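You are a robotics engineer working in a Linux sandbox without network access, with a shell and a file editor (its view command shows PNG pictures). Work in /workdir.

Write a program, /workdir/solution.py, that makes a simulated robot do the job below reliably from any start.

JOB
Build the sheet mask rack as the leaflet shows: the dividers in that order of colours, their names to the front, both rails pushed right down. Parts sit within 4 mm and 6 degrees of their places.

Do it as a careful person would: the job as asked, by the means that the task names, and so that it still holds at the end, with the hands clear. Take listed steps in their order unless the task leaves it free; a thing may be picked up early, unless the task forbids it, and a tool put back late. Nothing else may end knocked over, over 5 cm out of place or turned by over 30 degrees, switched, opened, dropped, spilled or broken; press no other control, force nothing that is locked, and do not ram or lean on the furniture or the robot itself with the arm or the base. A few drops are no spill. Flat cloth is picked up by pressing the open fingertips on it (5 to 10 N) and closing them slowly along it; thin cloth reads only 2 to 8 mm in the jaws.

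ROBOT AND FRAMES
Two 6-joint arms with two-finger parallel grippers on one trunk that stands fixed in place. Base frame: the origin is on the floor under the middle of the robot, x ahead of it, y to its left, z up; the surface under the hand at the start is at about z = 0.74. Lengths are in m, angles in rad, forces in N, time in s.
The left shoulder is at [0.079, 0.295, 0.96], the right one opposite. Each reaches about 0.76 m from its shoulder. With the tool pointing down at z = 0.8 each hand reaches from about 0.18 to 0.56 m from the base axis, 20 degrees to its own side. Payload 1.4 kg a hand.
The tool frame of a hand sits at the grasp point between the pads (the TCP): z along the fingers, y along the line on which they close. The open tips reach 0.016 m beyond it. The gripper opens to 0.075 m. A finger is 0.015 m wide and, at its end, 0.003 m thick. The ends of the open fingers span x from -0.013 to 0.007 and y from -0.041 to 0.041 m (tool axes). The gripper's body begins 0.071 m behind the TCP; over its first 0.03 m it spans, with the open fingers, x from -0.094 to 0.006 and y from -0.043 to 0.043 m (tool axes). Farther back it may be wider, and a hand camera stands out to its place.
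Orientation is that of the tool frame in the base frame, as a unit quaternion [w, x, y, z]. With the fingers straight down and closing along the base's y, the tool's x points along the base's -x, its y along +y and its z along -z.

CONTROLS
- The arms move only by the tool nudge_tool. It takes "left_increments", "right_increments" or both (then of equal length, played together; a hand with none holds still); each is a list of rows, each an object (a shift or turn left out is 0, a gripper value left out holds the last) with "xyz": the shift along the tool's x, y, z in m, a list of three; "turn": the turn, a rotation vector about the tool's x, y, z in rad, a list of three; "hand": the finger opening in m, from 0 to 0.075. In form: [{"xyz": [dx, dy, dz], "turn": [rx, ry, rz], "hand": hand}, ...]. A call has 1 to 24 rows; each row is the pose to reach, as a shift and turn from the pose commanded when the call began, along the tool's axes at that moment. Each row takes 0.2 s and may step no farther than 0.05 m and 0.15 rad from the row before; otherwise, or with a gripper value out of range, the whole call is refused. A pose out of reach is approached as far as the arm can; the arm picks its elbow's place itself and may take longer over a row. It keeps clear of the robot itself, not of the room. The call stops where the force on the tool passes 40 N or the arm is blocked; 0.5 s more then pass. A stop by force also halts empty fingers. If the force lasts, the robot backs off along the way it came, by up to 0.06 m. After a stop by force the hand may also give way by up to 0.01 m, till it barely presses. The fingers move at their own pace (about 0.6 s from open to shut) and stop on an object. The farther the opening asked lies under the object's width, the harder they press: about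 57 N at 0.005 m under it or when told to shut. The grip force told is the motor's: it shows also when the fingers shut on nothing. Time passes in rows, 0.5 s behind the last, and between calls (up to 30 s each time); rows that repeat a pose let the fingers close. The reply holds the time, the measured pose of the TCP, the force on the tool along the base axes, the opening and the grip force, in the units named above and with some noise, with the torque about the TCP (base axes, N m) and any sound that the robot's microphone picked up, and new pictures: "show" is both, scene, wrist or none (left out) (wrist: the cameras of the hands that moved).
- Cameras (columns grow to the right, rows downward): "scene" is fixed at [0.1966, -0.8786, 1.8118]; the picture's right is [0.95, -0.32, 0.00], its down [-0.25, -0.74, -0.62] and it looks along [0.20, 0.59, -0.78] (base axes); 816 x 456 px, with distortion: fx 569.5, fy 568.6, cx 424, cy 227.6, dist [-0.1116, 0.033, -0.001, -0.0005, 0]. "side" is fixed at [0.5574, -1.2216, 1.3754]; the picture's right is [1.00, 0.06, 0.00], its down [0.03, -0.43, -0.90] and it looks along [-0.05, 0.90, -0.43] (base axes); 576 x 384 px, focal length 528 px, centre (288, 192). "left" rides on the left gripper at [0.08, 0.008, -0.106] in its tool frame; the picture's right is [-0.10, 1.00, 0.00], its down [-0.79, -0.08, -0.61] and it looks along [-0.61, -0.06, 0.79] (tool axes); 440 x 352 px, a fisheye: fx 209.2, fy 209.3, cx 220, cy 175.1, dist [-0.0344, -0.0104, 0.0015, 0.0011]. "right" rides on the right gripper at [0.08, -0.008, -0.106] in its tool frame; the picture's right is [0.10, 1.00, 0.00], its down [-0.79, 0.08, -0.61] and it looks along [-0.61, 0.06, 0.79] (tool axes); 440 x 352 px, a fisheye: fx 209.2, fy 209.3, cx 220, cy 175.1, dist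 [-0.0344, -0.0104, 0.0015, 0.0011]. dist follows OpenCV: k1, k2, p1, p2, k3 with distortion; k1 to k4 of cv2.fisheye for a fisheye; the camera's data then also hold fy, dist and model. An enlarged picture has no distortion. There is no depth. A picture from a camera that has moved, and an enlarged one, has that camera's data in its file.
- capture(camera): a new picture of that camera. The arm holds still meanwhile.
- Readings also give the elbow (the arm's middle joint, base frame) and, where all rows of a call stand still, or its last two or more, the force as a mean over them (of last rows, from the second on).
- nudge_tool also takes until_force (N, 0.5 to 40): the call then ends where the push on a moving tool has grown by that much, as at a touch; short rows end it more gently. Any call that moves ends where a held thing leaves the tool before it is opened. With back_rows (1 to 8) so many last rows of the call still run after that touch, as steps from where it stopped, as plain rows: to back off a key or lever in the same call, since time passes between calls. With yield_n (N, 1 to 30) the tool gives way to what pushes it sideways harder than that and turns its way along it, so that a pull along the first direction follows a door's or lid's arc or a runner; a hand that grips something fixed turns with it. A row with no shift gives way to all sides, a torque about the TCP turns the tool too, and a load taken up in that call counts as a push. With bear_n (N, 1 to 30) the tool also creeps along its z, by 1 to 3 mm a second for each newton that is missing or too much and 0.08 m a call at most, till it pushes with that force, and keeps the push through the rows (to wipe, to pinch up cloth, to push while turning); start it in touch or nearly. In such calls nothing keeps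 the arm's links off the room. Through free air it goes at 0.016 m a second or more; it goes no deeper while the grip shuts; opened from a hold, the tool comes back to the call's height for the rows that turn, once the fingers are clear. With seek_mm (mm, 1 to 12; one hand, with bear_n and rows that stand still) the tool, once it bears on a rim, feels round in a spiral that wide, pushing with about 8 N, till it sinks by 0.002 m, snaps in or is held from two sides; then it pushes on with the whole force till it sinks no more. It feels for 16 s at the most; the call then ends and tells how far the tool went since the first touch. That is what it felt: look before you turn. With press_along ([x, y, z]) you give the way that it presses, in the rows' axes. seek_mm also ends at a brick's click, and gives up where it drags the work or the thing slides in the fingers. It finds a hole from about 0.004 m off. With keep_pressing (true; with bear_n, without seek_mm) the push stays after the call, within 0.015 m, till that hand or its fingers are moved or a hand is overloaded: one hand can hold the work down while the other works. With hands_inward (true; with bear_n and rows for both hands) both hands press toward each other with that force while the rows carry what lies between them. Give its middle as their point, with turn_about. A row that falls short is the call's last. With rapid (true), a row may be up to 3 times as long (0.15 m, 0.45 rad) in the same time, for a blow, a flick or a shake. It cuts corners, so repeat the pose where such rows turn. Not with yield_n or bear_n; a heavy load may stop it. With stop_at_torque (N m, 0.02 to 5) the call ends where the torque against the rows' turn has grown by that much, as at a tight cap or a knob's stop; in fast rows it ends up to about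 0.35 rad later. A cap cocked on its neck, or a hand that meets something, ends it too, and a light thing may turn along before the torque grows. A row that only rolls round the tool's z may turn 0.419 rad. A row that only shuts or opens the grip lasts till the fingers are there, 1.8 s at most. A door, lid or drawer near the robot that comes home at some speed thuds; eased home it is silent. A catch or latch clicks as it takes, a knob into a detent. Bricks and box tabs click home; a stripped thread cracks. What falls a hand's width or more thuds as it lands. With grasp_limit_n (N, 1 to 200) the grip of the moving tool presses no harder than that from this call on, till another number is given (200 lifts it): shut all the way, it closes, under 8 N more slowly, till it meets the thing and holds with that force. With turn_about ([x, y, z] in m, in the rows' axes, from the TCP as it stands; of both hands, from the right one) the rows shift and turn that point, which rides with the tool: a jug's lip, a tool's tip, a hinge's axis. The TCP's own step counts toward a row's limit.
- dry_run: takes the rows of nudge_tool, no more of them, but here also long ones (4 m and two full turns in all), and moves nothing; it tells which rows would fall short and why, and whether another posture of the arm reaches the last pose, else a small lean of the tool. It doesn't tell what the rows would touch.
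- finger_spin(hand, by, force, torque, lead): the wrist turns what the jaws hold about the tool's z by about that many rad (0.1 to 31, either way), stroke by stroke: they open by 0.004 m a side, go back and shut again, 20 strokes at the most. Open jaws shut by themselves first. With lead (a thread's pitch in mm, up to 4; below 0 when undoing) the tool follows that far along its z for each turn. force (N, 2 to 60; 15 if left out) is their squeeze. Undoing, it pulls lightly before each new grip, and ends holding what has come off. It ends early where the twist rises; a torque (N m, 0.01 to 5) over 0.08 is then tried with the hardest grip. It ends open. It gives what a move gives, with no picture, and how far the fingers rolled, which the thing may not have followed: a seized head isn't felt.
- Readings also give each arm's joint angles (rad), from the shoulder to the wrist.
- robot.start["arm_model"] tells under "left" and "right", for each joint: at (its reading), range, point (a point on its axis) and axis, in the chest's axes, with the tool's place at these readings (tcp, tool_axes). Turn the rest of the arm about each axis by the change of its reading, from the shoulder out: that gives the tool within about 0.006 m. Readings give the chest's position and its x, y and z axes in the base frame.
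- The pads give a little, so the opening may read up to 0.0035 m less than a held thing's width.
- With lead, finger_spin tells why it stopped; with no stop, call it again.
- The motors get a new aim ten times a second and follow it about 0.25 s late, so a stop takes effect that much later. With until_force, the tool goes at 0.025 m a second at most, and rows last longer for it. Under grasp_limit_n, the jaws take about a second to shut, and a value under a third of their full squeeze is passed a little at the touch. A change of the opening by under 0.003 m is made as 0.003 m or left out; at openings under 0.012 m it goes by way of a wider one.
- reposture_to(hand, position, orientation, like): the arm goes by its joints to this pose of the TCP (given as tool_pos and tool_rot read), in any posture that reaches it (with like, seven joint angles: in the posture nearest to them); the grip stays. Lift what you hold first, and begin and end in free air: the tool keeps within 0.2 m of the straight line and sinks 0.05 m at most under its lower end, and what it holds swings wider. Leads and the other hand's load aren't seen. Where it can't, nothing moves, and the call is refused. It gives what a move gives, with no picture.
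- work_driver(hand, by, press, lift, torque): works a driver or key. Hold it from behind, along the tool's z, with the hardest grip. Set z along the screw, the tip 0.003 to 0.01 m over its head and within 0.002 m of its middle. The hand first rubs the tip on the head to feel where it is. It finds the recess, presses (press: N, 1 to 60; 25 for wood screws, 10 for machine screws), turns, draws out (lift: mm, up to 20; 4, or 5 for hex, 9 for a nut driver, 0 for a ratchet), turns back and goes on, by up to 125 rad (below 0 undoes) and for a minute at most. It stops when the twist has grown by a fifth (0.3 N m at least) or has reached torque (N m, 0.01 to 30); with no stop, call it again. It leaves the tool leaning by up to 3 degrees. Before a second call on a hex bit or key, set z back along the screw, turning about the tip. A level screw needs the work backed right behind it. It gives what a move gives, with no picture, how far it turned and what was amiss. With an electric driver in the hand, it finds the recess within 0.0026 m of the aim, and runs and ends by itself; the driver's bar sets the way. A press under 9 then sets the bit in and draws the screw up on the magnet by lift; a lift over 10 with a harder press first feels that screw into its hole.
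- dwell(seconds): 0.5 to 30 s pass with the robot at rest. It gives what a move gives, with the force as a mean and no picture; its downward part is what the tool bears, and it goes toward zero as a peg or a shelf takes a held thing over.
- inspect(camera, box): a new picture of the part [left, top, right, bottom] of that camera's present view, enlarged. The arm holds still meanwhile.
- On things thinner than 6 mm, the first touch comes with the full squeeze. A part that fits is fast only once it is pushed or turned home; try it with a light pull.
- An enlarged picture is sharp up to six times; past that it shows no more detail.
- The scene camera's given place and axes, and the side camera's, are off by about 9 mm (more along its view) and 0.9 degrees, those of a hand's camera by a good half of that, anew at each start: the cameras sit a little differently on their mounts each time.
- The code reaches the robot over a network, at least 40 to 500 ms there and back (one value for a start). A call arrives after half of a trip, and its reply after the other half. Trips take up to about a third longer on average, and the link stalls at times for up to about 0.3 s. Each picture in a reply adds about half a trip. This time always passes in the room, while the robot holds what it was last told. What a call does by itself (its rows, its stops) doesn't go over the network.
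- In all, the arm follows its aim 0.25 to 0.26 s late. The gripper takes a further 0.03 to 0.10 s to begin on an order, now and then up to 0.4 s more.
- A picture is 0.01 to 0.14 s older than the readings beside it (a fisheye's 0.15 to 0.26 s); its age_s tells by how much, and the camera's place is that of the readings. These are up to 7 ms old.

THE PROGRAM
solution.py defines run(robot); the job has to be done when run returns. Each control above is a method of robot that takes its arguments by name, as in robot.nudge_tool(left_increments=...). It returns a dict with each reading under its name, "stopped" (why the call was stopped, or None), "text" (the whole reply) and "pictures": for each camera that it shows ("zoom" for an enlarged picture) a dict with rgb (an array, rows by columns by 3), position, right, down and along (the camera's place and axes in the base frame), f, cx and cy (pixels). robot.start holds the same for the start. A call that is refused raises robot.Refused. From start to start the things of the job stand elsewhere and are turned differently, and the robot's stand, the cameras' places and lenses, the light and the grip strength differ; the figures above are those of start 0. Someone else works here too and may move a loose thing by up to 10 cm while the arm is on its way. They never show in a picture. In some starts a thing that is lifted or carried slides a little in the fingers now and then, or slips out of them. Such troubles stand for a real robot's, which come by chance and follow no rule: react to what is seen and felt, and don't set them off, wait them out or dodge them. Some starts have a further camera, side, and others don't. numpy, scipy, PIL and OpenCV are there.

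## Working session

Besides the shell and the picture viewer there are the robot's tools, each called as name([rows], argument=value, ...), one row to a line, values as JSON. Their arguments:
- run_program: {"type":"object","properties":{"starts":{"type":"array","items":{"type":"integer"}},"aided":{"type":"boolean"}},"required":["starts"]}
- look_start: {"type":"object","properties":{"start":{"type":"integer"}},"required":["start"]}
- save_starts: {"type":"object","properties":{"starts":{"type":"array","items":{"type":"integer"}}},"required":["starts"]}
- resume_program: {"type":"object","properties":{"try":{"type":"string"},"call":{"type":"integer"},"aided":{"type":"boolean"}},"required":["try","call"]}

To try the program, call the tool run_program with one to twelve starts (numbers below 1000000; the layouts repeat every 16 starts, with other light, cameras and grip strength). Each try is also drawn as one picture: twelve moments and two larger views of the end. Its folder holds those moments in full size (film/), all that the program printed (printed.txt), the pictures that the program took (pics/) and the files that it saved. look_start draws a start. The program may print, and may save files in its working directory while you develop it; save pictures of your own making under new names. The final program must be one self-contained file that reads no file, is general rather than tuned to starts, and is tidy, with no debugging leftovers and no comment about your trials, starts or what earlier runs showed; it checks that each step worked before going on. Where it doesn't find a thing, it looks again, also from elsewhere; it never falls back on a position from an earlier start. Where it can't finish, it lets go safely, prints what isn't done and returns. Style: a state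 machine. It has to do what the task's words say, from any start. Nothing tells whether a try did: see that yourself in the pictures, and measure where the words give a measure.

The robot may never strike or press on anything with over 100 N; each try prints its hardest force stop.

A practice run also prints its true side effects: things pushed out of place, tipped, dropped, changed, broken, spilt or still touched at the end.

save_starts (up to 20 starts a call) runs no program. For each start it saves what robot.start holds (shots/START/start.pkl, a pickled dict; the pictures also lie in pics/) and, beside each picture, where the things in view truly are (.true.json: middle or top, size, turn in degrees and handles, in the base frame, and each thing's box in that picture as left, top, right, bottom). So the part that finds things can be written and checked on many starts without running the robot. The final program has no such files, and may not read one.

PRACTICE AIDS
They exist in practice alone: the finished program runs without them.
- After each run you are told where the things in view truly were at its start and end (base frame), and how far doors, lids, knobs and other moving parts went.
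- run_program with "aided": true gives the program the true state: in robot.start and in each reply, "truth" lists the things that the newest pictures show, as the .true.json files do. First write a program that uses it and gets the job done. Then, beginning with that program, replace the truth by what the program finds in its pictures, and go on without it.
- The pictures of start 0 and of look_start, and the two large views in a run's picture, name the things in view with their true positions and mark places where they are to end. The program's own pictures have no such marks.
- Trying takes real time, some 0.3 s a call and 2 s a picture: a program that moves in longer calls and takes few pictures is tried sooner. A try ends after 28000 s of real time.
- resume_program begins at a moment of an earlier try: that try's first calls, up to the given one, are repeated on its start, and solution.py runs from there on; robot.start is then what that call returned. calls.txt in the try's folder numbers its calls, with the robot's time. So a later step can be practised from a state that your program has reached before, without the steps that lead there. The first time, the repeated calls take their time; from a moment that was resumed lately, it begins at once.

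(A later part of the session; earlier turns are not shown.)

```bash
cd /workdir && cat src/c_vision.py
```

```text
# ------------------------------------------------------------------------------------ vision

# The stretch of log chroma (red over green, blue over both) that each colour covers from its
# palest to its fullest, and the darkest and brightest it gets.
COLOURS = {
    "white": ((-0.02, -0.02), (0.05, -0.15), 35, 255),
    "grey": ((0.02, -0.08), (0.06, -0.17), 45, 255),
    "wood": ((0.17, -0.38), (0.30, -0.75), 25, 255),
    "olive": ((0.12, -0.28), (0.28, -0.85), 0, 95),
    "honey": ((0.18, -0.65), (0.30, -1.90), 15, 255),
    "pomegranate": ((0.24, -0.14), (0.90, -0.08), 15, 255),
    "aloe": ((-0.12, -0.22), (-1.10, -0.32), 10, 255),
    "cucumber": ((-0.14, -0.10), (-1.50, 0.58), 10, 255),
    "blueberry": ((0.00, 0.05), (-0.35, 0.85), 10, 255),
}
TRAY_TINT = np.exp([0.06, 0.02, -0.08])


def likeness(rgb, colour):
    """From 0 to 1: how much each pixel is of that colour."""
    if colour is None:
        return np.ones(rgb.shape[:-1])
    pale, full, darkest, brightest = COLOURS[colour]
    red, green, blue = np.moveaxis(np.log(rgb + 6), -1, 0)
    chroma = np.stack([red - green, blue - (red + green) / 2], -1)
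    miss = rod_distance(chroma, np.array(pale), np.array(full), 0)
    tolerance = 0.07 + 0.12 * np.linalg.norm(chroma - COLOURS["white"][1], axis=-1)
    light = rgb.mean(-1)
    outside = np.maximum(np.maximum(darkest - light, light - brightest), 0)
    return np.exp(-(miss / tolerance) ** 2 - (outside / 20) ** 2)


class Camera(Body):
    """A camera on a hand; its gains take the colour cast out of its pictures."""

    gains = np.ones(3, np.float32)


class View:
    """One picture, taken by a camera of the model."""

    def __init__(self, picture, camera):
        self.camera = camera
        self.rgb = cv2.GaussianBlur(picture["rgb"] * camera.gains, (0, 0), 0.7)
        self.size = np.array(self.rgb.shape[1::-1])
        self.focal = np.array([picture["f"], picture.get("fy", picture["f"])])
        self.centre = np.array([picture["cx"], picture["cy"]])
        self.bend = picture.get("dist")

    def project(self, points):
        """The pixels of points in the room; what the lens cannot see lands far outside."""
        local = transform(invert(self.camera.pose), points)
        off_axis = np.maximum(np.linalg.norm(local[..., :2], axis=-1), 1e-9)
        angle = np.arctan2(off_axis, local[..., 2])
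        if self.bend is None:
            radius = np.tan(np.minimum(angle, 1.5))
        else:
            radius = angle * np.polyval([*self.bend[::-1], 1], angle ** 2) + 10 * (angle > 1.03)
        return local[..., :2] * (radius / off_axis)[..., None] * self.focal + self.centre

    def contains(self, pixels, border=2):
        return ((pixels > border) & (pixels < self.size - 1 - border)).all(-1)

    def sample(self, pixels, image=None):
        return cv2.remap(self.rgb if image is None else image, pixels.astype(np.float32), None,
                         cv2.INTER_LINEAR, borderMode=cv2.BORDER_REPLICATE)

    def hidden(self, points, bodies, owner=None):
        eye = self.camera.pose[:3, 3]
        hidden = np.zeros(len(points), bool)
        for body in bodies:
            margin = -0.4 * MM if body is owner else 1.5 * MM if isinstance(body.shape, ROBOT) else 0.0
            hidden[~hidden] = body.blocks(eye, points[~hidden], margin)
        return hidden

    def colours(self, body, points, bodies):
        """The colours of those of a body's points that are in sight."""
        points = transform(body.pose, points)
        pixels = self.project(points)
        return self.sample(pixels[None])[0][self.contains(pixels) & ~self.hidden(points, bodies, body)]


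class Traces:
    """Points on the model's edges in one view, and the picture's edges that lie across them."""

    # How many picture edges are kept for each point, and the slant under which a face is too thin to tell.
    KEPT, GRAZING = 6, 0.1

    def __init__(self, view, body, bodies):
        self.view, self.body = view, body
        pose, edges = body.pose, body.shape.edges
        points = transform(pose, edges[:, :3])
        step, face, other = (edges[:, i:i + 3] @ pose[:3, :3].T for i in (3, 6, 9))
        sight = unit(view.camera.pose[:3, 3] - points)
        facing, other_facing = (face * sight).sum(1), (other * sight).sum(1)
        pixels = view.project(points)
        kind = edges[:, 12]
        keep = np.where(kind == OUTLINE, np.maximum(facing, other_facing) > self.GRAZING, facing > 0.3)
        keep &= view.contains(pixels, 4)
        keep[keep] = ~view.hidden(points[keep], bodies, body)
        self.kind = np.where((kind == OUTLINE) & (np.minimum(facing, other_facing) > 0), SEAM, kind)[keep]
        self.points, self.pixels = points[keep], pixels[keep]
        slopes = np.stack([view.project(self.points + axis * 1e-5) - self.pixels for axis in np.eye(3)], -1) / 1e-5
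        along = np.einsum("nij,nj->ni", slopes, step[keep])
        outward = np.where(kind[:, None] == DARK, other, face + other)[keep]
        self.across = unit(along[:, ::-1] * [1, -1])
        self.across *= np.sign(np.einsum("ni,nij,nj->n", self.across, slopes, outward) + 1e-9)[:, None]
        self.slope = np.einsum("ni,nij->nj", self.across, slopes)
        self.weight = edges[keep, 13] * np.minimum(np.linalg.norm(along, axis=1) / 6, 1)
        self.weight *= np.where(self.kind == SEAM, 0.4, 1)

    def leverage(self, body):
        """Pixels across the edges for each of the body's six motions."""
        sign = int(self.body.rides_on(body)) - int(self.view.camera.rides_on(body))
        pose = body.pose
        moment = np.cross(self.points - pose[:3, 3], self.slope)
        return sign * np.hstack([self.slope @ pose[:3, :3], moment @ pose[:3, :3]])

    def search(self, reach):
        """The offsets and strengths of the best picture edges within reach of each point."""
        taps = np.arange(-reach - 4, reach + 5)
        line = self.pixels[:, None] + taps[:, None] * self.across[:, None]
        along = self.across[:, None, ::-1] * [1, -1]
        rgb = sum(self.view.sample(line + k * along) for k in (-1.5, 0, 1.5)) / 3
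        change = rgb[:, 5:-3] - rgb[:, 3:-5]
        steep = np.where(self.kind[:, None] == DARK, np.maximum(-change.mean(2), 0),
                         np.sqrt((change ** 2).mean(2)))
        contrast = np.maximum(steep - 1.5, 0) / (rgb[:, 4:-4].mean(2) + 15)
        like = likeness(rgb, self.body.colour)
        inner, outer = like[:, 2:-6], like[:, 7:-1]
        strength = contrast / (contrast + 0.07) * np.select(
            [self.kind[:, None] == OUTLINE, self.kind[:, None] == SEAM],
            [(0.45 + 0.55 * inner) * (1 - 0.4 * outer), 0.45 + 0.55 * np.minimum(inner, outer)],
            contrast / (contrast + 0.1) * 1.3)
        before, here, after = steep[:, :-2], steep[:, 1:-1], steep[:, 2:]
        peak = (here > before) & (here >= after) & self.view.contains(line[:, 5:-5])
        offsets = taps[5:-5] + 0.5 * (after - before) / np.maximum(2 * here - before - after, 1e-6) * peak
        strength = strength[:, 1:-1] * peak
        best = np.argsort(-strength * (1 - 0.3 * np.abs(offsets) / reach), axis=1)[:, :self.KEPT]
        return np.take_along_axis(offsets, best, 1), np.take_along_axis(strength, best, 1)


def agreement(offsets, strengths, shift, width):
    return strengths * np.exp(-0.5 * ((offsets - shift[:, None]) / width) ** 2)


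def scatter_search(lever, weight, offsets, strengths, reach):
    """The motion (in standard deviations) that lays most edges right, by the cross-entropy method."""
    random = np.random.default_rng(0)
    bins = np.arange(-reach, reach + 1)
    gains, directions = np.linalg.eigh((lever * weight[:, None]).T @ lever / weight.sum())
    directions = directions[:, gains > 0.05]
    if not directions.size:
        return np.zeros(lever.shape[1])
    lever = (lever @ directions).astype(np.float32)
    mean, cover = np.zeros(directions.shape[1]), np.eye(directions.shape[1]) * 1.3
    for width in np.geomspace(max(reach / 7, 2), 1.5, 8):
        table = (strengths[..., None] * np.exp(-0.5 * ((offsets[..., None] - bins) / width) ** 2)).max(1)
        table[:, [0, -1]] = 0
        table = (table * weight[:, None]).astype(np.float32)
        trials = random.multivariate_normal(mean, cover, 500)
        trials[0] = mean
        index = np.clip(trials.astype(np.float32) @ lever.T + (reach + 0.5), 0, 2 * reach).astype(np.int32)
        score = table.ravel()[index + np.arange(len(table)) * len(bins)].sum(1) / weight.sum()
        elite = trials[np.argsort(0.001 * (trials ** 2).sum(1) - score)[:40]]
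        mean, cover = elite[:15].mean(0), 0.25 * cover + np.atleast_2d(np.cov(elite.T))
    return directions @ mean


def fit(views, bodies, targets, free, rough=True):
    """Moves the free bodies till the targets' edges lie on those of the pictures.

    free maps each body to the standard deviations of its six motions.
    """
    origin = {body: body.local for body in free}
    sigma = np.concatenate(list(free.values()))
    for first in (rough, False, False):
        traces = [Traces(view, target, bodies) for view in views for target in targets]
        traces = [trace for trace in traces if trace.weight.sum() > 0.1]
        if not traces:
            return
        lever = np.vstack([np.hstack([trace.leverage(body) for body in free]) for trace in traces]) * sigma
        weight = np.concatenate([trace.weight for trace in traces])
        reach = int(np.clip(2.5 * np.percentile(np.linalg.norm(lever, axis=1), 90), 8, 48)) if first else 8
        offsets, strengths = (np.vstack(part) for part in zip(*(trace.search(reach) for trace in traces)))
        strayed = np.concatenate([difference(origin[body], body.local) for body in free]) / np.maximum(sigma, 1e-9)
        strayed[sigma == 0] = 0
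        motion = scatter_search(lever, weight, offsets, strengths, reach) if first else np.zeros(len(sigma))
        for width in (3, 2.5, 2, 1.5, 1.2, 1, 1) if first else (1.5, 1.2, 1, 0.9, 0.9):
            votes = agreement(offsets, strengths, lever @ motion, width)
            total = votes.sum(1)
            aim = (votes * offsets).sum(1) / (total + 1e-9)
            trust = weight * total / (total + 0.15) / width ** 2
            motion = np.linalg.solve((lever * trust[:, None]).T @ lever + np.eye(len(sigma)),
                                     lever.T @ (trust * aim) - strayed)
        for body, step in zip(free, (motion * sigma).reshape(-1, 6)):
            body.local = moved(body.local, step)


def support(views, bodies, targets):
    """How much of the targets' edges is in sight, and the share of it that the pictures bear out."""
    seen = matched = 0.0
    for view, target in itertools.product(views, targets):
        trace = Traces(view, target, bodies)
        if len(trace.weight):
            best = agreement(*trace.search(5), np.zeros(len(trace.weight)), 1.0).max(1)
            seen += trace.weight.sum()
            matched += trace.weight @ np.minimum(best / 0.2, 1)
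    return seen, matched / (seen + 2)


def lay_out(view, body, bodies, plane, axes):
    """The picture on the x-y plane of a pose: its edges (at twice their angle) and the body's colour.

    It is blank where the robot is in the way, and where a known part shows its own colour.
    """
    grid = transform(plane, np.stack([*np.meshgrid(*axes), np.zeros((len(axes[1]), len(axes[0])))], -1))
    pixels = view.project(grid)
    rgb, seen = view.sample(pixels), view.contains(pixels)
    seen[seen] = ~view.hidden(grid[seen], [other for other in bodies if isinstance(other.shape, ROBOT)])
    beyond = 1.25 * grid - 0.25 * view.camera.pose[:3, 3]
    for other in bodies:
        if isinstance(other.shape, Board) and not other.rides_on(body):
            alike = seen & (likeness(rgb, other.colour) > likeness(rgb, body.colour))
            seen[alike] = ~other.blocks(view.camera.pose[:3, 3], beyond[alike], 2 * MM)
    seen = cv2.erode(seen.astype(np.float32), np.ones((3, 3)))
    dx, dy = (cv2.Sobel(rgb, -1, *order) / 4 / (rgb.mean(2, keepdims=True) + 15) for order in ((1, 0), (0, 1)))
    grain = ((dx + 1j * dy) ** 2).mean(2)
    grain /= np.abs(grain) + 0.08 ** 2
    return (np.dstack([grain.real, grain.imag, likeness(rgb, body.colour) - 0.3]) * seen[..., None]).astype(np.float32)


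def sweep(view, body, bodies, plane, extent, turns, count=3):
    """The likeliest poses of a body that can slide and turn in the x-y plane of a pose."""
    cell = 2 * MM
    into = invert(plane) @ body.pose
    edges = body.shape.edges
    points, steps = transform(into, edges[:, :3]), edges[:, 3:6] @ into[:3, :3].T
    flat = (np.abs(points[:, 2]) < 2.5 * MM) & (np.abs(steps[:, 2]) < 1 * MM)
    points, steps = points[flat, :2], steps[flat, :2]
    inside = transform(into, body.shape.face)[:, :2]
    half = int(np.linalg.norm(points, axis=1).max() / cell) + 3
    axes = [np.arange(-int(e / cell) - half, int(e / cell) + half + 1) * cell for e in extent]
    maps = cv2.GaussianBlur(lay_out(view, body, bodies, plane, axes), (0, 0), 1.0)
    found = []
    for turn in turns:
        spin = frame(turn=EZ * turn)[:2, :2]
        model = -((steps @ spin.T) @ [1, 1j]) ** 2
        model /= np.abs(model) * len(model)
        template = np.zeros((2 * half + 1, 2 * half + 1, 3), np.float32)
        for channel, places, values in ((0, points, model.real), (1, points, model.imag), (2, inside, 0.5 / len(inside))):
            columns, rows = (np.round(places @ spin.T / cell).astype(int) + half).T
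            np.add.at(template, (rows, columns, channel), values)
        _, score, _, (column, row) = cv2.minMaxLoc(cv2.matchTemplate(maps, template, cv2.TM_CCORR))
        found.append((score, axes[0][column + half], axes[1][row + half], turn))
    best = []
    for _, *place in sorted(found, reverse=True):
        if all((np.abs(np.subtract(place, other)) > [12 * MM, 12 * MM, 7 * DEG]).any() for other in best):
            best.append(place)
    return [plane @ frame([x, y, 0], EZ * turn) @ into for x, y, turn in best[:count]]


def rummage(view, body, bodies, place):
    """For each steepness, the two likeliest poses of a plate that lies or leans near a place (a pose on the table).

    Many random poses are rated, and the best are then jolted ever more finely. A pose is doubtful
    if a half of the plate is afloat, if it cuts into things, or if it has tumbled or strayed far.
    """
    cell, half, random = 2 * MM, 130, np.random.default_rng(0)
    plane, axis = shifted(place, EZ * 30 * MM), np.arange(-half, half + 1) * cell
    maps = lay_out(view, body, bodies, plane, [axis, axis])
    eye, middle = transform(invert(plane), view.camera.pose[:3, 3]), body.shape.face.mean(0)
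    rim = body.shape.edges[body.shape.edges[:, 6] > 0.9][::3]
    points = np.vstack([rim[:, :3], rim[:, :3] + rim[:, 3:6] / 2, body.shape.face[::5]]) - middle
    room = transform(place, np.stack(np.meshgrid(axis[::2], axis[::2], axis[half:-50:2], indexing="ij"), -1))
    gaps = np.minimum.reduce([room[..., 2] - TABLE] + [other.distance(room) for other in bodies if not isinstance(other.shape, ROBOT)])

    boards = [other for other in bodies if isinstance(other.shape, Board) and other.distance(plane[:3, 3]) < 0.15]

    def poses_of(trials):
        """Trials hold x, y, the height of the lowest point and a quaternion."""
        poses = np.tile(np.eye(4), (len(trials), 1, 1))
        poses[:, :3, :3] = Rotation.from_quat(trials[:, 3:]).as_matrix()
        lowest = (poses[:, 2, :3] @ points[:len(rim)].T).min(1)
        poses[:, :3, 3] = np.c_[trials[:, :2], np.clip(trials[:, 2], 0, BaseShape.TOP) - lowest + TABLE - plane[2, 3]]
        return poses

    def rated(trials, blurred):
        poses = poses_of(trials)
        placed = transform(poses, points)
        rays = placed - eye
        spots = (eye[:2] - rays[..., :2] * eye[2] / rays[..., 2:]) / cell + half
        found = cv2.remap(blurred, spots.astype(np.float32), None, cv2.INTER_LINEAR)
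        steps = (spots[:, len(rim):2 * len(rim)] - spots[:, :len(rim)]) @ [1, 1j]
        edges = -(np.conj(steps ** 2) / (np.abs(steps) + 1e-9) * (found[:, :len(rim), :2] @ [1, 1j])).real.mean(1)
        facing = np.abs((poses[:, :3, 0] * unit(rays[:, -1])).sum(1))
        cells = ((placed[:, len(rim):] / cell + [half + 1, half + 1, 16]) / 2).astype(int)
        gap = gaps.ravel()[np.ravel_multi_index(np.moveaxis(cells, -1, 0), gaps.shape, mode="clip")]
        upper = placed[:, len(rim):, 2] > poses[:, 2:3, 3]
        afloat = np.maximum(*(np.where(side, gap, 1).min(1) for side in (upper, ~upper))) / (15 * MM)
        sunk = np.maximum.reduce([-gap.min(1), np.zeros(len(gap))] + [
            board.shape.pierced_by(transform(invert(board.pose) @ plane, placed[:, len(rim)::2])) for board in boards])
        tumbled = np.sqrt(np.maximum(1 - poses[:, 1, 1], 0)) + np.maximum(-poses[:, 2, 2], 0)
        doubt = np.maximum(afloat, 0) ** 2 + (sunk / (10 * MM)) ** 2 + (trials[:, :2] ** 2).sum(1) / 0.15 ** 2 + tumbled
        return (edges + 0.3 * found[:, 2 * len(rim):, 2].mean(1)) * np.minimum(facing / 0.6, 1) / (1 + doubt)

    def fittest(trials, scores, count):
        order = np.argsort(-scores)
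        leans = np.round(np.arcsin(Rotation.from_quat(trials[order, 3:]).apply(EX)[:, 2]) / (20 * DEG))
        return [trials[order[leans == lean][:count]] for lean in np.unique(leans)]

    square = Rotation.from_euler("ZYX", random.normal(0, [10, 60, 6], (80000, 3)), degrees=True).as_quat()
    turns = unit(np.vstack([square, random.normal(size=(160000, 4))]))
    trials = np.c_[random.normal([0, 0, 0.012], [0.06, 0.06, 0.01], (len(turns), 3)), turns]
    blurred = cv2.GaussianBlur(maps, (0, 0), 3.5)
    scores = np.concatenate([rated(some, blurred) for some in np.split(trials, 24)])
    for size in np.geomspace(3.5, 0.8, 16):
        trials = np.vstack(fittest(trials, scores, int(40 * size)))[:, None]
        jolts = random.normal(size=(len(trials), 16, 7)) * size * np.r_[[1 * MM] * 3, [0.008] * 4]
        trials = trials + jolts * (np.arange(16) > 0)[:, None]
        scores = rated(trials.reshape(-1, 7), cv2.GaussianBlur(maps, (0, 0), size)).reshape(len(trials), -1)
        trials, scores = trials[np.arange(len(trials)), scores.argmax(1)], scores.max(1)
    for alike in fittest(trials, scores, len(trials)):
        poses = plane @ poses_of(alike) @ frame(-middle)
        outlines = transform(poses, rim[:, :3])
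        yield poses[0]
        yield from poses[np.abs(outlines - outlines[0]).max((1, 2)) > 25 * MM][:1]
```

```bash
cd /workdir && cat src/d_arm.py
```

```text
# -------------------------------------------------------------------------------------- arms

WIDE_OPEN = 75 * MM


class Setback(Exception):
    """A step did not work out; the part at hand is begun anew."""


class OutOfReach(Setback):
    """Seen from close by, a chosen grip is out of reach; nothing has been touched yet."""


class LoadUnseen(Setback):
    """The fingers still hold the part, but it is not seen where it was in them."""


class Kinematics:
    """Closed-form kinematics of one arm, for stacks of poses and of joint angles."""

    def __init__(self, start, side):
        model, used = start["arm_model"][side], [0, 1, 3, 4, 5, 6]
        chest = from_axes(start["chest position"], *start["chest axes"])
        self.zero, self.limits = np.array(model["at"])[used], np.array(model["range"])[used]
        self.points = transform(chest, np.array(model["point"])[used])
        self.axes = unit(np.array(model["axis"])[used] @ chest[:3, :3].T)
        self.tool = chest @ from_axes(model["tcp"], *model["tool_axes"])
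        (tool,), (points,), (axes,) = self.forward(np.array([[0, 0, np.pi / 2, 0, np.pi / 2, 0]]))
        upper, fore = points[2] - points[1], points[3] - points[2]
        wrist = np.r_[points[4, :2], points[5, 2]]
        self.column = points[0, :2]
        self.shoulder = np.array([points[1, 0] - points[0, 0], points[1, 2]])
        self.lengths = np.hypot(*upper[::2]), np.hypot(*fore[::2]), wrist[0] - points[3, 0]
        self.slopes = np.arctan2(upper[2], upper[0]), np.arctan2(fore[2], fore[0])
        self.signs = np.sign([axes[0, 2], axes[4, 2], axes[5, 0]])
        self.wrist = transform(invert(tool), wrist)

    def forward(self, joints):
        """The tool's poses, and a point on each joint's axis with that axis."""
        pose, points, axes = np.tile(np.eye(4), (len(joints), 1, 1)), [], []
        for angles, point, axis in zip((joints - self.zero).T, self.points, self.axes):
            points.append(transform(pose, point))
            axes.append(pose[:, :3, :3] @ axis)
            joint = np.tile(np.eye(4), (len(joints), 1, 1))
            joint[:, :3, :3] = Rotation.from_rotvec(angles[:, None] * axis).as_matrix()
            joint[:, :3, 3] = point - joint[:, :3, :3] @ point
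            pose = pose @ joint
        return pose @ self.tool, np.stack(points, 1), np.stack(axes, 1)

    def inverse(self, poses):
        """Joint angles, and the reach that is left (below zero where a pose is out of reach)."""
        upper, fore, link = self.lengths
        wrist = transform(poses, self.wrist)
        dx, dy = (wrist[:, :2] - self.column).T
        swing = np.arctan2(dy, dx)
        cos, sin = np.cos(swing), np.sin(swing)
        x, z = poses[:, :3, 0], poses[:, :3, 2]
        pitch = np.arctan2(z[:, 2], z[:, 0] * cos + z[:, 1] * sin)
        pitch -= 2 * np.pi * (pitch > np.pi / 2)
        out = np.hypot(dx, dy) - link * np.cos(pitch) - self.shoulder[0]
        up = wrist[:, 2] - link * np.sin(pitch) - self.shoulder[1]
        span = np.hypot(out, up)
        bend = np.arccos(np.clip((span ** 2 - upper ** 2 - fore ** 2) / (2 * upper * fore), -1, 1))
        lift = self.slopes[0] - np.arctan2(up, out) - np.arctan2(fore * np.sin(bend), upper + fore * np.cos(bend))
        elbow = bend - self.slopes[0] + self.slopes[1]
        sway = np.arcsin(np.clip(z[:, 1] * cos - z[:, 0] * sin, -1, 1))
        level = np.c_[np.sin(pitch) * cos, np.sin(pitch) * sin, -np.cos(pitch)]
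        roll = np.arctan2((np.cross(level, x) * z).sum(1), (level * x).sum(1))
        joints = np.c_[self.signs[0] * swing, lift, np.pi / 2 + elbow, -pitch - lift - elbow,
                       np.pi / 2 + self.signs[1] * sway, self.signs[2] * roll]
        room = np.minimum(joints - self.limits[:, 0], self.limits[:, 1] - joints).min(1)
        return joints, np.minimum(upper + fore - span, 0.25 * (room - 0.03))


class Arm:
    """One arm with its hand in the model. Poses are true ones: the readings' error is learnt."""

    # Offsets of the joints, their sag, and the model's place against the robot's frame.
    ERROR_SIZES = np.r_[np.array([1.5, 2, 2, 2, 2, 2, 0, 2, 2, 8, 4, 0]) * DEG, spread([10, 10, 4], [0.4, 0.4, 2.5])]
    LOOK_NOISE = spread(2, 0.5)

    def __init__(self, robot, side):
        self.robot, self.side = robot, side
        self.sign = 1 if side == "left" else -1
        self.kinematics = Kinematics(robot.start, side)
        self.hand = Body(side + " hand", PalmShape())
        self.fingers = [Body(side + " finger", FingerShape(s), parent=self.hand) for s in (-1, 1)]
        self.motor = Body(side + " wrist motor", BlockShape([0, -30, -30], [92, 30, 30]), parent=self.hand)
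        self.load, self.calibrated, self.fell_short = None, False, False
        self.lessons, self.last_look = [], None
        self.weights, self.cover = np.zeros(len(self.ERROR_SIZES)), np.eye(len(self.ERROR_SIZES))
        self.take_readings(robot.start)
        self.lens = robot.start["pictures"][side]
        mount = from_axes(*(self.lens[key] for key in ("position", "right", "down", "along")))
        self.camera = Camera(side + " camera", parent=self.hand, local=invert(self.read) @ mount)

    @property
    def pose(self):
        return self.hand.local

    def take_readings(self, reply):
        w, *xyz = reply[self.side + "_tool_rot"]
        self.read = frame(reply[self.side + "_tool_pos"], Rotation.from_quat([*xyz, w]).as_rotvec())
        self.width, self.force = reply[self.side + "_grip_width"], np.array(reply[self.side + "_force"])
        self.hand.local = self.offset(self.read[None], self.error(self.read[None]))[0]
        for finger in self.fingers:
            finger.local = frame(EY * finger.shape.side * self.width / 2)
        _, (end,), _ = self.rods(self.pose[None])[-1]
        along = unit(transform(invert(self.pose), end) - self.kinematics.wrist)
        self.motor.local = from_axes(self.kinematics.wrist, along, np.cross(EZ, along), EZ)

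    @staticmethod
    def offset(poses, errors):
        result = poses.copy()
        result[:, :3, 3] += errors[:, :3]
        result[:, :3, :3] = Rotation.from_rotvec(errors[:, 3:]).as_matrix() @ poses[:, :3, :3]
        return result

    def error_terms(self, poses):
        _, points, axes = self.kinematics.forward(self.kinematics.inverse(poses)[0])
        tip, mass = poses[:, None, :3, 3], transform(poses, [-0.044, 0, -0.12])[:, None]
        joints = np.concatenate([np.cross(axes, tip - points), axes], 2)
        sag = joints * (np.cross(mass - points, -EZ) * axes).sum(2)[..., None]
        place = np.tile(np.eye(6), (len(poses), 1, 1))
        place[:, 3:, :3] = np.cross(np.eye(3), tip - [0.45, -0.1, TABLE])
        return np.swapaxes(np.concatenate([joints, sag, place], 1), 1, 2) * self.ERROR_SIZES

    def nearness(self, poses):
        """From 1 at the pose of the last look to 0 far from it."""
        if self.last_look is None:
            return np.zeros(len(poses))
        gap = poses[:, :3] - self.last_look[0][:3]
        return np.exp(-(gap[:, :, 3] ** 2).sum(1) / 0.15 ** 2 - (gap[:, :, :3] ** 2).sum((1, 2)) / 0.7 ** 2)

    def error(self, poses):
        rest = 0 if self.last_look is None else self.nearness(poses)[:, None] * self.last_look[1]
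        return self.error_terms(poses) @ self.weights + rest

    def doubt(self):
        return self.doubt_at(self.read)

    def doubt_at(self, pose):
        """How far the hand may be from where the model has it."""
        terms = self.error_terms(pose[None])[0]
        variance = np.diag(terms @ self.cover @ terms.T) + 2 * self.LOOK_NOISE ** 2
        size = np.sqrt(variance.reshape(2, 3).mean(1)).repeat(3)
        return np.maximum(size * np.sqrt(1 - self.nearness(pose[None])[0]), spread(1.5, 0.4))

    def learn(self):
        """Takes the hand's pose in the model, as a look has just found it, for the true one."""
        error = np.r_[self.pose[:3, 3] - self.read[:3, 3],
                      Rotation.from_matrix(self.pose[:3, :3] @ self.read[:3, :3].T).as_rotvec()]
        terms = self.error_terms(self.read[None])[0]
        if self.nearness(self.read[None])[0] > 0.9:
            self.lessons.pop()
        self.lessons.append(np.c_[terms, error] / self.LOOK_NOISE[:, None])
        table = np.vstack(self.lessons[-25:])
        self.cover = np.linalg.inv(table[:, :-1].T @ table[:, :-1] + np.eye(len(self.weights)))
        self.weights = self.cover @ table[:, :-1].T @ table[:, -1]
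        self.last_look = self.read, error - terms @ self.weights

    def as_read(self, poses):
        """What the readings will say when the hand truly is at these poses."""
        read = poses = np.array(poses)
        for _ in range(3):
            read = self.offset(poses, -self.error(read))
        return read

    def solve(self, poses):
        return self.kinematics.inverse(self.as_read(poses))

    def poses_at(self, joints):
        read = self.kinematics.forward(joints)[0]
        return self.offset(read, self.error(read))

    def rods(self, poses):
        """Ends and radii of the elbow, the forearm and the wrist's motors."""
        _, points, axes = self.kinematics.forward(self.kinematics.inverse(poses)[0])
        wrist = transform(poses, self.kinematics.wrist)
        elbow, end = points[:, 2], points[:, 3]
        upward = unit(np.cross(end - elbow, axes[:, 2]))
        return [(elbow, 0.6 * elbow + 0.4 * points[:, 1], 0.07),
                (elbow + 0.03 * upward, end, 0.045),
                (end - 0.015 * axes[:, 3], end + 0.015 * axes[:, 3], 0.038),
                (wrist, wrist + 0.069 * self.kinematics.signs[1] * axes[:, 4], 0.038)]

    def own_gap(self, poses):
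        """The gap between the camera on its stalk and the upper arm."""
        _, points, _ = self.kinematics.forward(self.kinematics.inverse(poses)[0])
        return rod_distance(transform(poses, self.camera.local[:3, 3]), points[:, 1], points[:, 2], 0.05)

    def run(self, rows, **options):
        reply = self.robot.nudge_tool(**{self.side + "_increments": rows}, **options)
        self.take_readings(reply)
        self.fell_short = any("out of reach" in key for key in reply)
        return reply

    def move(self, *poses, pace=25 * MM, rest=1, **options):
        """Goes through the poses in straight lines. Returns why it was stopped, if it was."""
        path = [self.read]
        for goal in self.as_read(poses):
            origin = path[-1]
            step = difference(origin, goal)
            count = max(1, int(np.ceil(max(np.linalg.norm(step[:3]) / pace, np.linalg.norm(step[3:]) / 0.11) - 0.05)))
            path += [moved(origin, step * (k + 1) / count) for k in range(count)]
        path = path[1:] + path[-1:] * rest
        for first in range(0, len(path), 20):
            steps = [difference(self.read, pose) for pose in path[first:first + 20]]
            if np.linalg.norm(steps[0][:3]) > 0.048 or np.linalg.norm(steps[0][3:]) > 0.145:
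                return "fell behind"
            reply = self.run([{"xyz": step[:3].tolist(), "turn": step[3:].tolist()} for step in steps], **options)
            if reply["stopped"] or "leant on" in reply["text"]:
                return reply["stopped"] or "it leans on something"
        return None

    def home_in(self, goal, tolerance):
        """Moves to the goal, and again as long as the joints' friction leaves the hand short of it."""
        for _ in range(2):
            stopped = self.move(goal, pace=12 * MM, rest=4)
            if stopped or (np.abs(difference(goal, self.pose)) < tolerance).all():
                return stopped
        return None

    def grip(self, opening, force=200):
        if abs(opening - self.width) > 1.5 * MM:
            self.run([{"hand": float(opening)}] * 3, grasp_limit_n=force)

    def take(self, part):
        """Shuts the fingers on the part, which lines up with the pads. After a miss they open again."""
        opening = self.width
        self.grip(0)
        if not self.feels(part):
            self.grip(min(opening, WIDE_OPEN))
            return False
        grip = invert(part.pose) @ self.pose
        axis, sides = part.shape.jaws(grip)
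        turn = frame(turn=np.cross(grip[:3, 1], axis * np.sign(grip[:3, 1] @ axis)))[:3, :3]
        middle = grip[:3, 3] + axis * (sides.mean() - axis @ grip[:3, 3])
        part.parent, part.local = self.hand, invert(from_axes(middle, *(turn @ grip[:3, :3]).T))
        self.load, part.fallen = part, False
        return True

    def feels(self, part):
        _, sides = part.shape.jaws(invert(part.pose) @ self.pose)
        return -2.6 * MM < self.width - np.ptp(sides) < 1.5 * MM
```

```bash
cd /workdir && cat src/f_planner.py
```

```text
# ---------------------------------------------------------------------------------- planning

# The gap beyond which more room is no better, and the room that the robot keeps between its arms' rods.
FAR, GUARDS = 50 * MM, np.array([42, 42, 20, 20]) * MM
HAND_CORNERS = np.array([(0, 0, 50), (100, 0, -120), (-96, 0, -64)]) * MM


def clearance(cell, arm, poses, opening=None, loaded=True, ignore=(), table=True):
    """For each pose of the hand, the gap between the arm with its load and all else, up to FAR."""
    poses = np.array(poses)
    gaps = [arm.own_gap(poses)] if table else []
    width = arm.width if opening is None else opening
    movers = [(arm.hand.shape, np.eye(4))] + [(f.shape, frame(EY * f.shape.side * width / 2)) for f in arm.fingers]
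    if arm.load and loaded:
        movers.append((arm.load.shape, arm.load.local))
    others = [body for body in cell.bodies()
              if not (body.rides_on(arm.hand) or body in ignore or isinstance(body.shape, BlockShape))]
    cloud = np.vstack([transform(body.rest_pose, body.shape.surface) for body in others])
    guarded = np.concatenate([np.full(len(body.shape.surface), isinstance(body.shape, ROBOT)) for body in others])
    solids = [body for body in others if not isinstance(body.shape, Board)]
    other = cell.other(arm)
    rods = [] if other.hand in ignore else other.rods(other.pose[None])

    def room(points, own_guard=0.0):
        """The distance from points to the table, the leaflet, the robot's body and the other arm."""
        height = points[..., 2] - TABLE
        leaflet = (cell.leaflet_foot - points[..., 0]) * np.cos(LEAFLET_LEAN) + height * np.sin(LEAFLET_LEAN)
        fixed = [height, leaflet, *(block.distance(points) for block in (PLATFORM, SHOULDERS, MAST))] if table else []
        return np.minimum.reduce(fixed + [rod_distance(points, *rod) - max(guard, own_guard) for rod, guard in zip(rods, GUARDS)])

    for shape, local in movers:
        placed = poses @ local
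        inner = transform(invert(placed), cloud)
        near = ((inner > shape.low - FAR) & (inner < shape.high + FAR)).all(-1)
        distances = np.full(near.shape, FAR)
        distances[near] = shape.distance(inner[near])
        points = transform(placed, shape.surface[::3] if isinstance(shape, Board) else shape.surface)
        gaps += [distances.min(1), room(points).min(1)]
        for body in solids:
            inner = transform(invert(body.pose), points)
            near = ((inner > body.shape.low - FAR) & (inner < body.shape.high + FAR)).all(-1)
            distances = np.full(near.shape, FAR)
            distances[near] = body.shape.distance(inner[near])
            gaps.append(distances.min(1))
    for (a, b, radius), guard in zip(arm.rods(poses), GUARDS):
        gaps.append(rod_distance(cloud[::2], a[:, None], b[:, None], radius + guard * guarded[::2]).min(1))
        gaps.append(room(np.linspace(a, b, 4), guard).min(0) - radius)
    return np.minimum.reduce(gaps)


def swing(arm, a, b, spacing=18 * MM):
    """The poses from a to b when all joints turn evenly."""
    (start, end), _ = arm.solve([a, b])
    probe = transform(arm.kinematics.forward(np.linspace(start, end, 9))[0], HAND_CORNERS)
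    length = np.linalg.norm(np.diff(probe, axis=0), axis=2).max(1).sum()
    return np.concatenate([arm.poses_at(np.linspace(start, end, int(length / spacing) + 2))[1:-1], [b]])


def detours(cell, arm, pose, count):
    """A few free poses round about this one, well spread."""
    inward = unit(np.r_[arm.kinematics.column - pose[:2, 3], 0])
    ways = [EZ, inward, unit(np.cross(pose[:3, 1], EZ))]
    shifts = lattice([0, 0.04, 0.08, 0.13, 0.19], [0, 0.05, 0.11], [-0.17, -0.08, 0, 0.08, 0.17]) @ ways
    shifts = np.vstack([shifts[1:], -0.05 * pose[:3, 2], -0.1 * pose[:3, 2]])
    poses = np.array([shifted(pose, shift) for shift in shifts])
    poses = poses[arm.solve(poses)[1] > 8 * MM]
    if not len(poses):
        return []
    places = poses[:, :3, 3] - pose[:3, 3]
    merits = clearance(cell, arm, poses) - 0.15 * np.linalg.norm(places * [1, 1, 0.4], axis=1)
    chosen = []
    for _ in range(min(count, len(poses))):
        chosen.append(merits.argmax())
        merits -= 0.06 * np.exp(-(np.linalg.norm(places - places[chosen[-1]], axis=1) / 0.06) ** 2)
    return list(poses[chosen])


def stand_off(cell, arm, pose):
    """A pose near this one that is safe even before the hand has had a look."""
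    poses = [pose @ frame(EZ * -back * MM) for back in (15, 35, 55)] + detours(cell, arm, pose, 3)
    gaps, reach = clearance(cell, arm, poses), arm.solve(poses)[1]
    return poses[np.argmax(np.minimum(gaps, 12 * MM + 4 * arm.doubt_at(pose)[0]) - (reach < 8 * MM))]


def route(cell, arm, goal):
    """A way to the goal that keeps well clear of everything, by a lazy search over detours."""
    least_gap = min(2 * MM, clearance(cell, arm, [arm.pose, goal]).min() - 0.5 * MM)
    least_reach = min(2 * MM, arm.solve([arm.pose])[1][0] - 1 * MM)

    def price(poses):
        gaps = clearance(cell, arm, poses)
        if (gaps < least_gap).any() or (arm.solve(poses)[1] < least_reach).any():
            return np.inf
        return len(poses) + 3 + (30 * (1 - gaps / FAR) ** 3 + 150 * (1 - gaps / FAR) ** 12).sum()

    direct = swing(arm, arm.pose, goal)
    if price(direct) < 2 * len(direct) + 3:
        return direct
    nodes = [arm.pose, goal]
    for pose, count in ((arm.pose, 6), (goal, 6), (direct[len(direct) // 2], 4)):
        nodes += detours(cell, arm, pose, count)
    corners = transform(np.array(nodes), HAND_CORNERS)
    steps = np.linalg.norm(corners[:, None] - corners, axis=3).max(2) / (18 * MM) + 3
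    costs, ways = steps * (1 - np.eye(len(nodes))), {}
    while True:
        total, before = dijkstra(costs, indices=0, return_predecessors=True)
        if total[1] == np.inf:
            return None
        legs = [(before[1], 1)]
        while legs[0][0]:
            legs.insert(0, (before[legs[0][0]], legs[0][0]))
        if all(leg in ways for leg in legs):
            return np.concatenate([ways[leg] for leg in legs])
        for a, b in legs:
            if (a, b) not in ways:
                ways[a, b] = swing(arm, nodes[a], nodes[b])
                costs[a, b] = price(ways[a, b])


def overview(arm, place):
    """The pose within reach from which the camera best looks down on this place of the table."""
    trials = lattice(range(-160, 81, 20), range(-120, 121, 30), range(-30, 31, 10), (0, -10, -20))
    poses = np.array([frame([*place, TABLE] + np.array([x, y, 0]) * MM, np.array([roll, pitch, 0]) * DEG)
                      @ tool_pose([-0.025, 0, 0.24], np.pi, 0) for x, y, roll, pitch in trials])
    poses[:, 2, 3] = np.maximum(poses[:, 2, 3], 0.965)
    able = (arm.solve(poses)[1] > 10 * MM) & (poses[:, 0, 3] > 0.26)
    return poses[np.argmin(np.linalg.norm(trials * [1, 1, 1.5, 2], axis=1) + 1000 * ~able)]


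def vantage(cell, arm, points, normal, visits=(), stand=None):
    """Poses from which the arm's camera sees the points on a face at a slant, the best first.

    They keep clear of the other hand, also at the poses that it is to visit, and the robot
    should hide little of the stand from them.
    """
    middle, mount, other = points.mean(0), invert(arm.camera.local), cell.other(arm)
    bearing, turns = np.arctan2(normal[1], normal[0]), [-150, -120, *range(-75, 76, 15), 120, 150]
    poses, merits = [], []
    for turn, rise, distance, roll in lattice(turns, (28, 40, 52, 64), (0.25, 0.3, 0.36, 0.45), range(0, 360, 30)):
        eye = frame(middle, EZ * (bearing + turn * DEG)) @ frame(turn=-EY * rise * DEG) @ frame(EX * distance)
        poses.append(eye @ from_axes([0, 0, 0], EY, -EZ, -EX) @ frame(turn=EZ * roll * DEG) @ frame(turn=-EX * 22 * DEG) @ mount)
        merits.append(-((abs(turn) - 20) / 45) ** 2 - ((rise - 36) / 25) ** 2 - 4 * distance)
    poses, merits = np.array(poses), np.array(merits)
    joints, reach = arm.solve(poses)
    merits += cell.whims(len(poses)) - 0.15 * np.abs(joints - arm.solve([arm.pose])[0]).max(1)
    ranked, order = best_few(np.where(reach > 20 * MM, merits, -np.inf), len(poses)), np.zeros(0, int)
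    while len(ranked) and len(order) < 30:
        some, ranked, gaps = ranked[:400], ranked[400:], FAR
        for visit in (other.pose, *visits):
            with other.hand.imagined_at(visit):
                gaps = np.minimum(gaps, clearance(cell, arm, poses[some]))
        merits[some] -= 7 * (1 - gaps / FAR)
        order = np.r_[order, some[gaps > 15 * MM]]
    order = order[best_few(merits[order], 60)]
    others = [body for body in cell.bodies()
              if not body.rides_on(arm.hand) and body.distance(middle) > 0]
    sights = [(points, others)]
    if stand:
        sights.append((transform(stand.pose, stand.shape.face), [body for body in others if isinstance(body.shape, ROBOT)]))
    for i, (sight, screens) in itertools.product(order, sights):
        eye = (poses[i] @ arm.camera.local)[:3, 3]
        merits[i] -= 4 * np.mean(np.any([body.blocks(eye, sight, 0.0) for body in screens], axis=0))
    return list(poses[order[np.argsort(-merits[order])]])


def fingertip_poses(places):
    """Poses of the hand with its tips at each (x, y, z), for a heading and a lean in degrees."""
    return np.array([tool_pose(place[:3] * MM, *place[3:] * DEG) @ frame([-1 * MM, 0, -16 * MM]) for place in places])


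def face_grips(part, places, *ways):
    """Of the places (y, z, lean, heading) on a flat part, those that leave the palm free of it.

    Returns them, the hand's poses, and how many millimetres the pads can slide out or along the other ways.
    """
    poses = np.array([tool_pose([0, y * MM, z * MM], heading * DEG, lean * DEG) for y, z, lean, heading in places])
    pad, slide = transform(poses, [0, 0, 8 * MM])[:, None], np.arange(60)[:, None] * MM
    holds = np.minimum.reduce([(part.shape.face_distance(pad + slide * way) < -3 * MM).cumprod(1).sum(1)
                               for way in (-poses[:, None, :3, 2], *ways)])
    free = PalmShape().distance(transform(invert(poses), part.shape.surface)).min(1) > 10 * MM
    return places[free], poses[free], holds[free]


@cache
def grips_for(part):
    """Places of the hand in the part's frame, and how good a hold each gives."""
    if part.is_rail:
        places = lattice([0], GROOVES[1:] + 14, [14.5], [-90, 90], [-40, -20, 0, 20])
        return fingertip_poses(places), -0.5 * (places[:, 1] / 70) ** 2 - 0.3 * ((places[:, 4] - 20) / 40) ** 2
    places, poses, holds = face_grips(part, lattice(range(-45, 46, 15), range(46, 125, 10), range(-75, 31, 15), [-90, 90]), EZ)
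    merits = np.minimum(holds, 42) / 25 - (places[:, 0] / 70) ** 2 - 0.5 * ((places[:, 2] + 25) / 50) ** 2
    return poses[holds >= 18], merits[holds >= 18]


def rescue_grips(part):
    """Two families of grips on a fallen part, with their merits.

    One is across its edges, the tips down to its lower face; the other on its faces, from any side.
    """
    up, (half, _, _) = np.sign(part.pose[2, 0]), part.shape.high
    lying = frame([-up * half, 0, part.shape.end_height / 2], EY * up * np.pi / 2)
    spots, leans, tilts = (GROOVES[1:] + 14, [-20, 0, 20], [-12, 0, 12]) if part.is_rail else ([-77, 77], [-10, 0, 10], [0])
    places = lattice([0], spots, [0.5], [-90, 90], leans, tilts)
    tilted = np.array([frame(EZ * abs(tilt) * 0.4 * MM, EY * tilt * DEG) for tilt in places[:, 5]])
    yield lying @ tilted @ fingertip_poses(places[:, :5]), -np.abs(places[:, 4:]) @ [0.015, 0.15] - (not part.is_rail)
    if part.is_rail:
        grips, merits = grips_for(part)
        yield frame(EZ * part.shape.high[2], EX * np.pi) @ grips, merits
        return
    places, poses, holds = face_grips(part, lattice(range(-72, 73, 12), range(10, 125, 12), range(0, 360, 15), [-90, 90]))
    firm = (holds >= 12) & (holds <= 36) & (part.shape.face_distance(transform(poses, [0, 0, 8 * MM])) < -7 * MM)
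    yield poses[firm], (holds / 25 - (places[:, 0] / 70) ** 2)[firm]


ENOUGH_REACH, LEEWAY = 12 * MM, 3 * MM
HANDS_APART = 25 * MM
HANDOVER_COST, REGRIP_COST = 2, 5


def reach_at(arm, poses, backs):
    """The reach that is left at each grasp, just above it, and backed off from it."""
    return np.minimum.reduce([arm.solve(p)[1] for p in (poses, shifted(poses, EZ * 30 * MM), backs)])


def rate(cell, arm, body, place, grips, opening, leeway=0.0, spare=0.0):
    """How well the hand can take or leave a body at a place by each grip; minus infinity where it can't.

    Leeway eases what is asked of gaps and reach; spare asks for so much more reach.
    """
    poses, backs = place @ grips, place @ body.shape.backed_off(grips)
    reach = reach_at(arm, poses, backs)
    merits = np.full(len(poses), -np.inf)
    able = reach > ENOUGH_REACH - 2.5 * leeway + spare
    if able.any():
        other = cell.other(arm)
        ignore = [body, other.hand, *other.fingers]
        gap = np.minimum(*(clearance(cell, arm, stage[able], opening, False, ignore) for stage in (poses, backs)))
        merits[able] = np.where(gap > 1 * MM - leeway, 0, -np.inf) - 1.5 * (1 - np.minimum(gap / (9 * MM), 1)) ** 2 \
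            - 1.5 * (1 - np.minimum(reach[able] / (50 * MM), 1)) ** 2
    return merits + cell.whims(len(poses))


def best_few(merits, count):
    order = np.argsort(-merits)[:count]
    return order[merits[order] > -np.inf]


def hand_gaps(grips, others):
    """The gap between two hands on one part, for each pair of their grips."""
    shapes = [(PalmShape(), np.eye(4))] + [(FingerShape(s), frame(EY * s * 8 * MM)) for s in (-1, 1)]
    cloud = np.vstack([transform(local, shape.surface) for shape, local in shapes])

    def one_way(a, b):
        points = transform(invert(a)[:, None] @ b[None], cloud)
        return np.minimum.reduce([shape.distance(points - local[:3, 3]).min(-1) for shape, local in shapes[:2]])

    return np.minimum(one_way(grips, others), one_way(others, grips).T)


def passing_on(grips, takes, taking):
    """For each grip, the other hand's best merit among those of its grips that keep clear of it."""
    best = best_few(taking, 100)
    if not len(best):
        return np.full(len(grips), -np.inf)
    return np.where(hand_gaps(grips, takes[best]) > HANDS_APART + 10 * MM, taking[best], -np.inf).max(1)


@cache
def meeting_poses(any_way):
    """Poses of a part for a handover, about upright or turned any way, and how awkward each is."""
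    turns = (lattice(range(0, 360, 15), range(-90, 91, 15), range(-60, 61, 20)) if any_way else
             lattice([-20, 0, 20], [-40, -20, 0], range(-45, 46, 15)))
    turned = np.array([frame(turn=turn) for turn in Rotation.from_euler("ZYX", turns, degrees=True).as_rotvec()])
    places = lattice([0.33, 0.40, 0.47], [-0.08, 0, 0.08], [0.93, 0.99])
    return np.vstack([shifted(turned, place) for place in places]), np.tile(np.abs(turns[:, int(any_way):]).sum(1) / 60, len(places))


def meeting(cell, part, giver, grip, take, any_way):
    """A pose of the part in which both hands can hold it with these grips, if there is one."""
    taker, (poses, awkward) = cell.other(giver), meeting_poses(any_way)

    def best(reach, count):
        return best_few(np.where(reach > 18 * MM, np.minimum(reach, 60 * MM) / (15 * MM) - awkward, -np.inf), count)

    likely = best(np.minimum(giver.kinematics.inverse(poses @ grip)[1], taker.kinematics.inverse(poses @ take)[1]) + 10 * MM, 400)
    if not len(likely):
        return None
    poses, awkward = poses[likely], awkward[likely]
    grip_back, take_back = part.shape.backed_off(np.array([grip, take]))
    reach = np.minimum(reach_at(giver, poses @ grip, poses @ grip_back), reach_at(taker, poses @ take, poses @ take_back))
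    for pose in poses[best(reach, 12)]:
        gaps = []
        for arm, own, other in ((taker, [take, take_back], grip), (giver, [grip, grip_back], take)):
            with cell.other(arm).hand.imagined_at(pose @ other):
                gaps.append(clearance(cell, arm, pose @ own, part.opening_for(own[0]), False, [part]))
        if np.min(gaps) > HANDS_APART:
            return pose
    return None


def choose_handover(cell, part, giver, grip, taking, any_way=False):
    """The other hand's grip and the part's pose for a handover, given that hand's merits for its grips."""
    takes = grips_for(part)[0][best_few(taking, 150)]
    for take in takes[hand_gaps(grip[None], takes)[0] > HANDS_APART][:25] if len(takes) else ():
        place = meeting(cell, part, giver, grip, take, any_way)
        if place is not None:
            return take, place
    return None


def choose_rescue(cell, part, takings, spare):
    """The best hand and grip for a fallen part, given for each hand how well the other's grips lead on."""
    options = []
    for arm, (grips, merits) in itertools.product(takings, rescue_grips(part)):
        leeway = LEEWAY * by_edges(grips[0])
        picking = merits + rate(cell, arm, part, part.pose, grips, part.opening_for(grips[0]), leeway, spare)
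        picks = best_few(picking, 120)
        if len(picks):
            picking[picks] += passing_on(grips[picks], grips_for(part)[0], takings[arm])
            options += [(picking[picks[i]], arm, grips[picks[i]]) for i in best_few(picking[picks], 8)]
    for _, arm, grip in sorted(options, key=itemgetter(0), reverse=True):
        if choose_handover(cell, part, arm, grip, takings[arm], any_way=True):
            return arm, grip
    return None


def choose_grasp(cell, part, picking, setting, staging):
    """The best hand and grip for a pick, given how each hand rates each grip for each step.

    The same hand sets the part, or hands it over, or stands it in the front groove to grip it anew.
    """
    grips, options = grips_for(part)[0], []
    regrip = max(merits.max() for merits in setting.values()) - REGRIP_COST
    for arm in picking:
        direct, taking = picking[arm] + setting[arm], setting[cell.other(arm)]
        for merits in (direct, picking[arm] + staging[arm] + regrip):
            options += [(merits[i], arm, i, False) for i in best_few(merits, 1)]
        if picking[arm].max() + taking.max() - HANDOVER_COST > direct.max():
            picks = best_few(picking[arm], 120)
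            options += [(picking[arm][i] + merit - HANDOVER_COST, arm, i, True)
                        for i, merit in zip(picks, passing_on(grips[picks], grips, taking))]
    for i in best_few(np.array([option[0] for option in options]), 150):
        _, arm, pick, handed_over = options[i]
        if not handed_over or choose_handover(cell, part, arm, grips[pick], setting[cell.other(arm)]):
            return arm, grips[pick]
    return None
```

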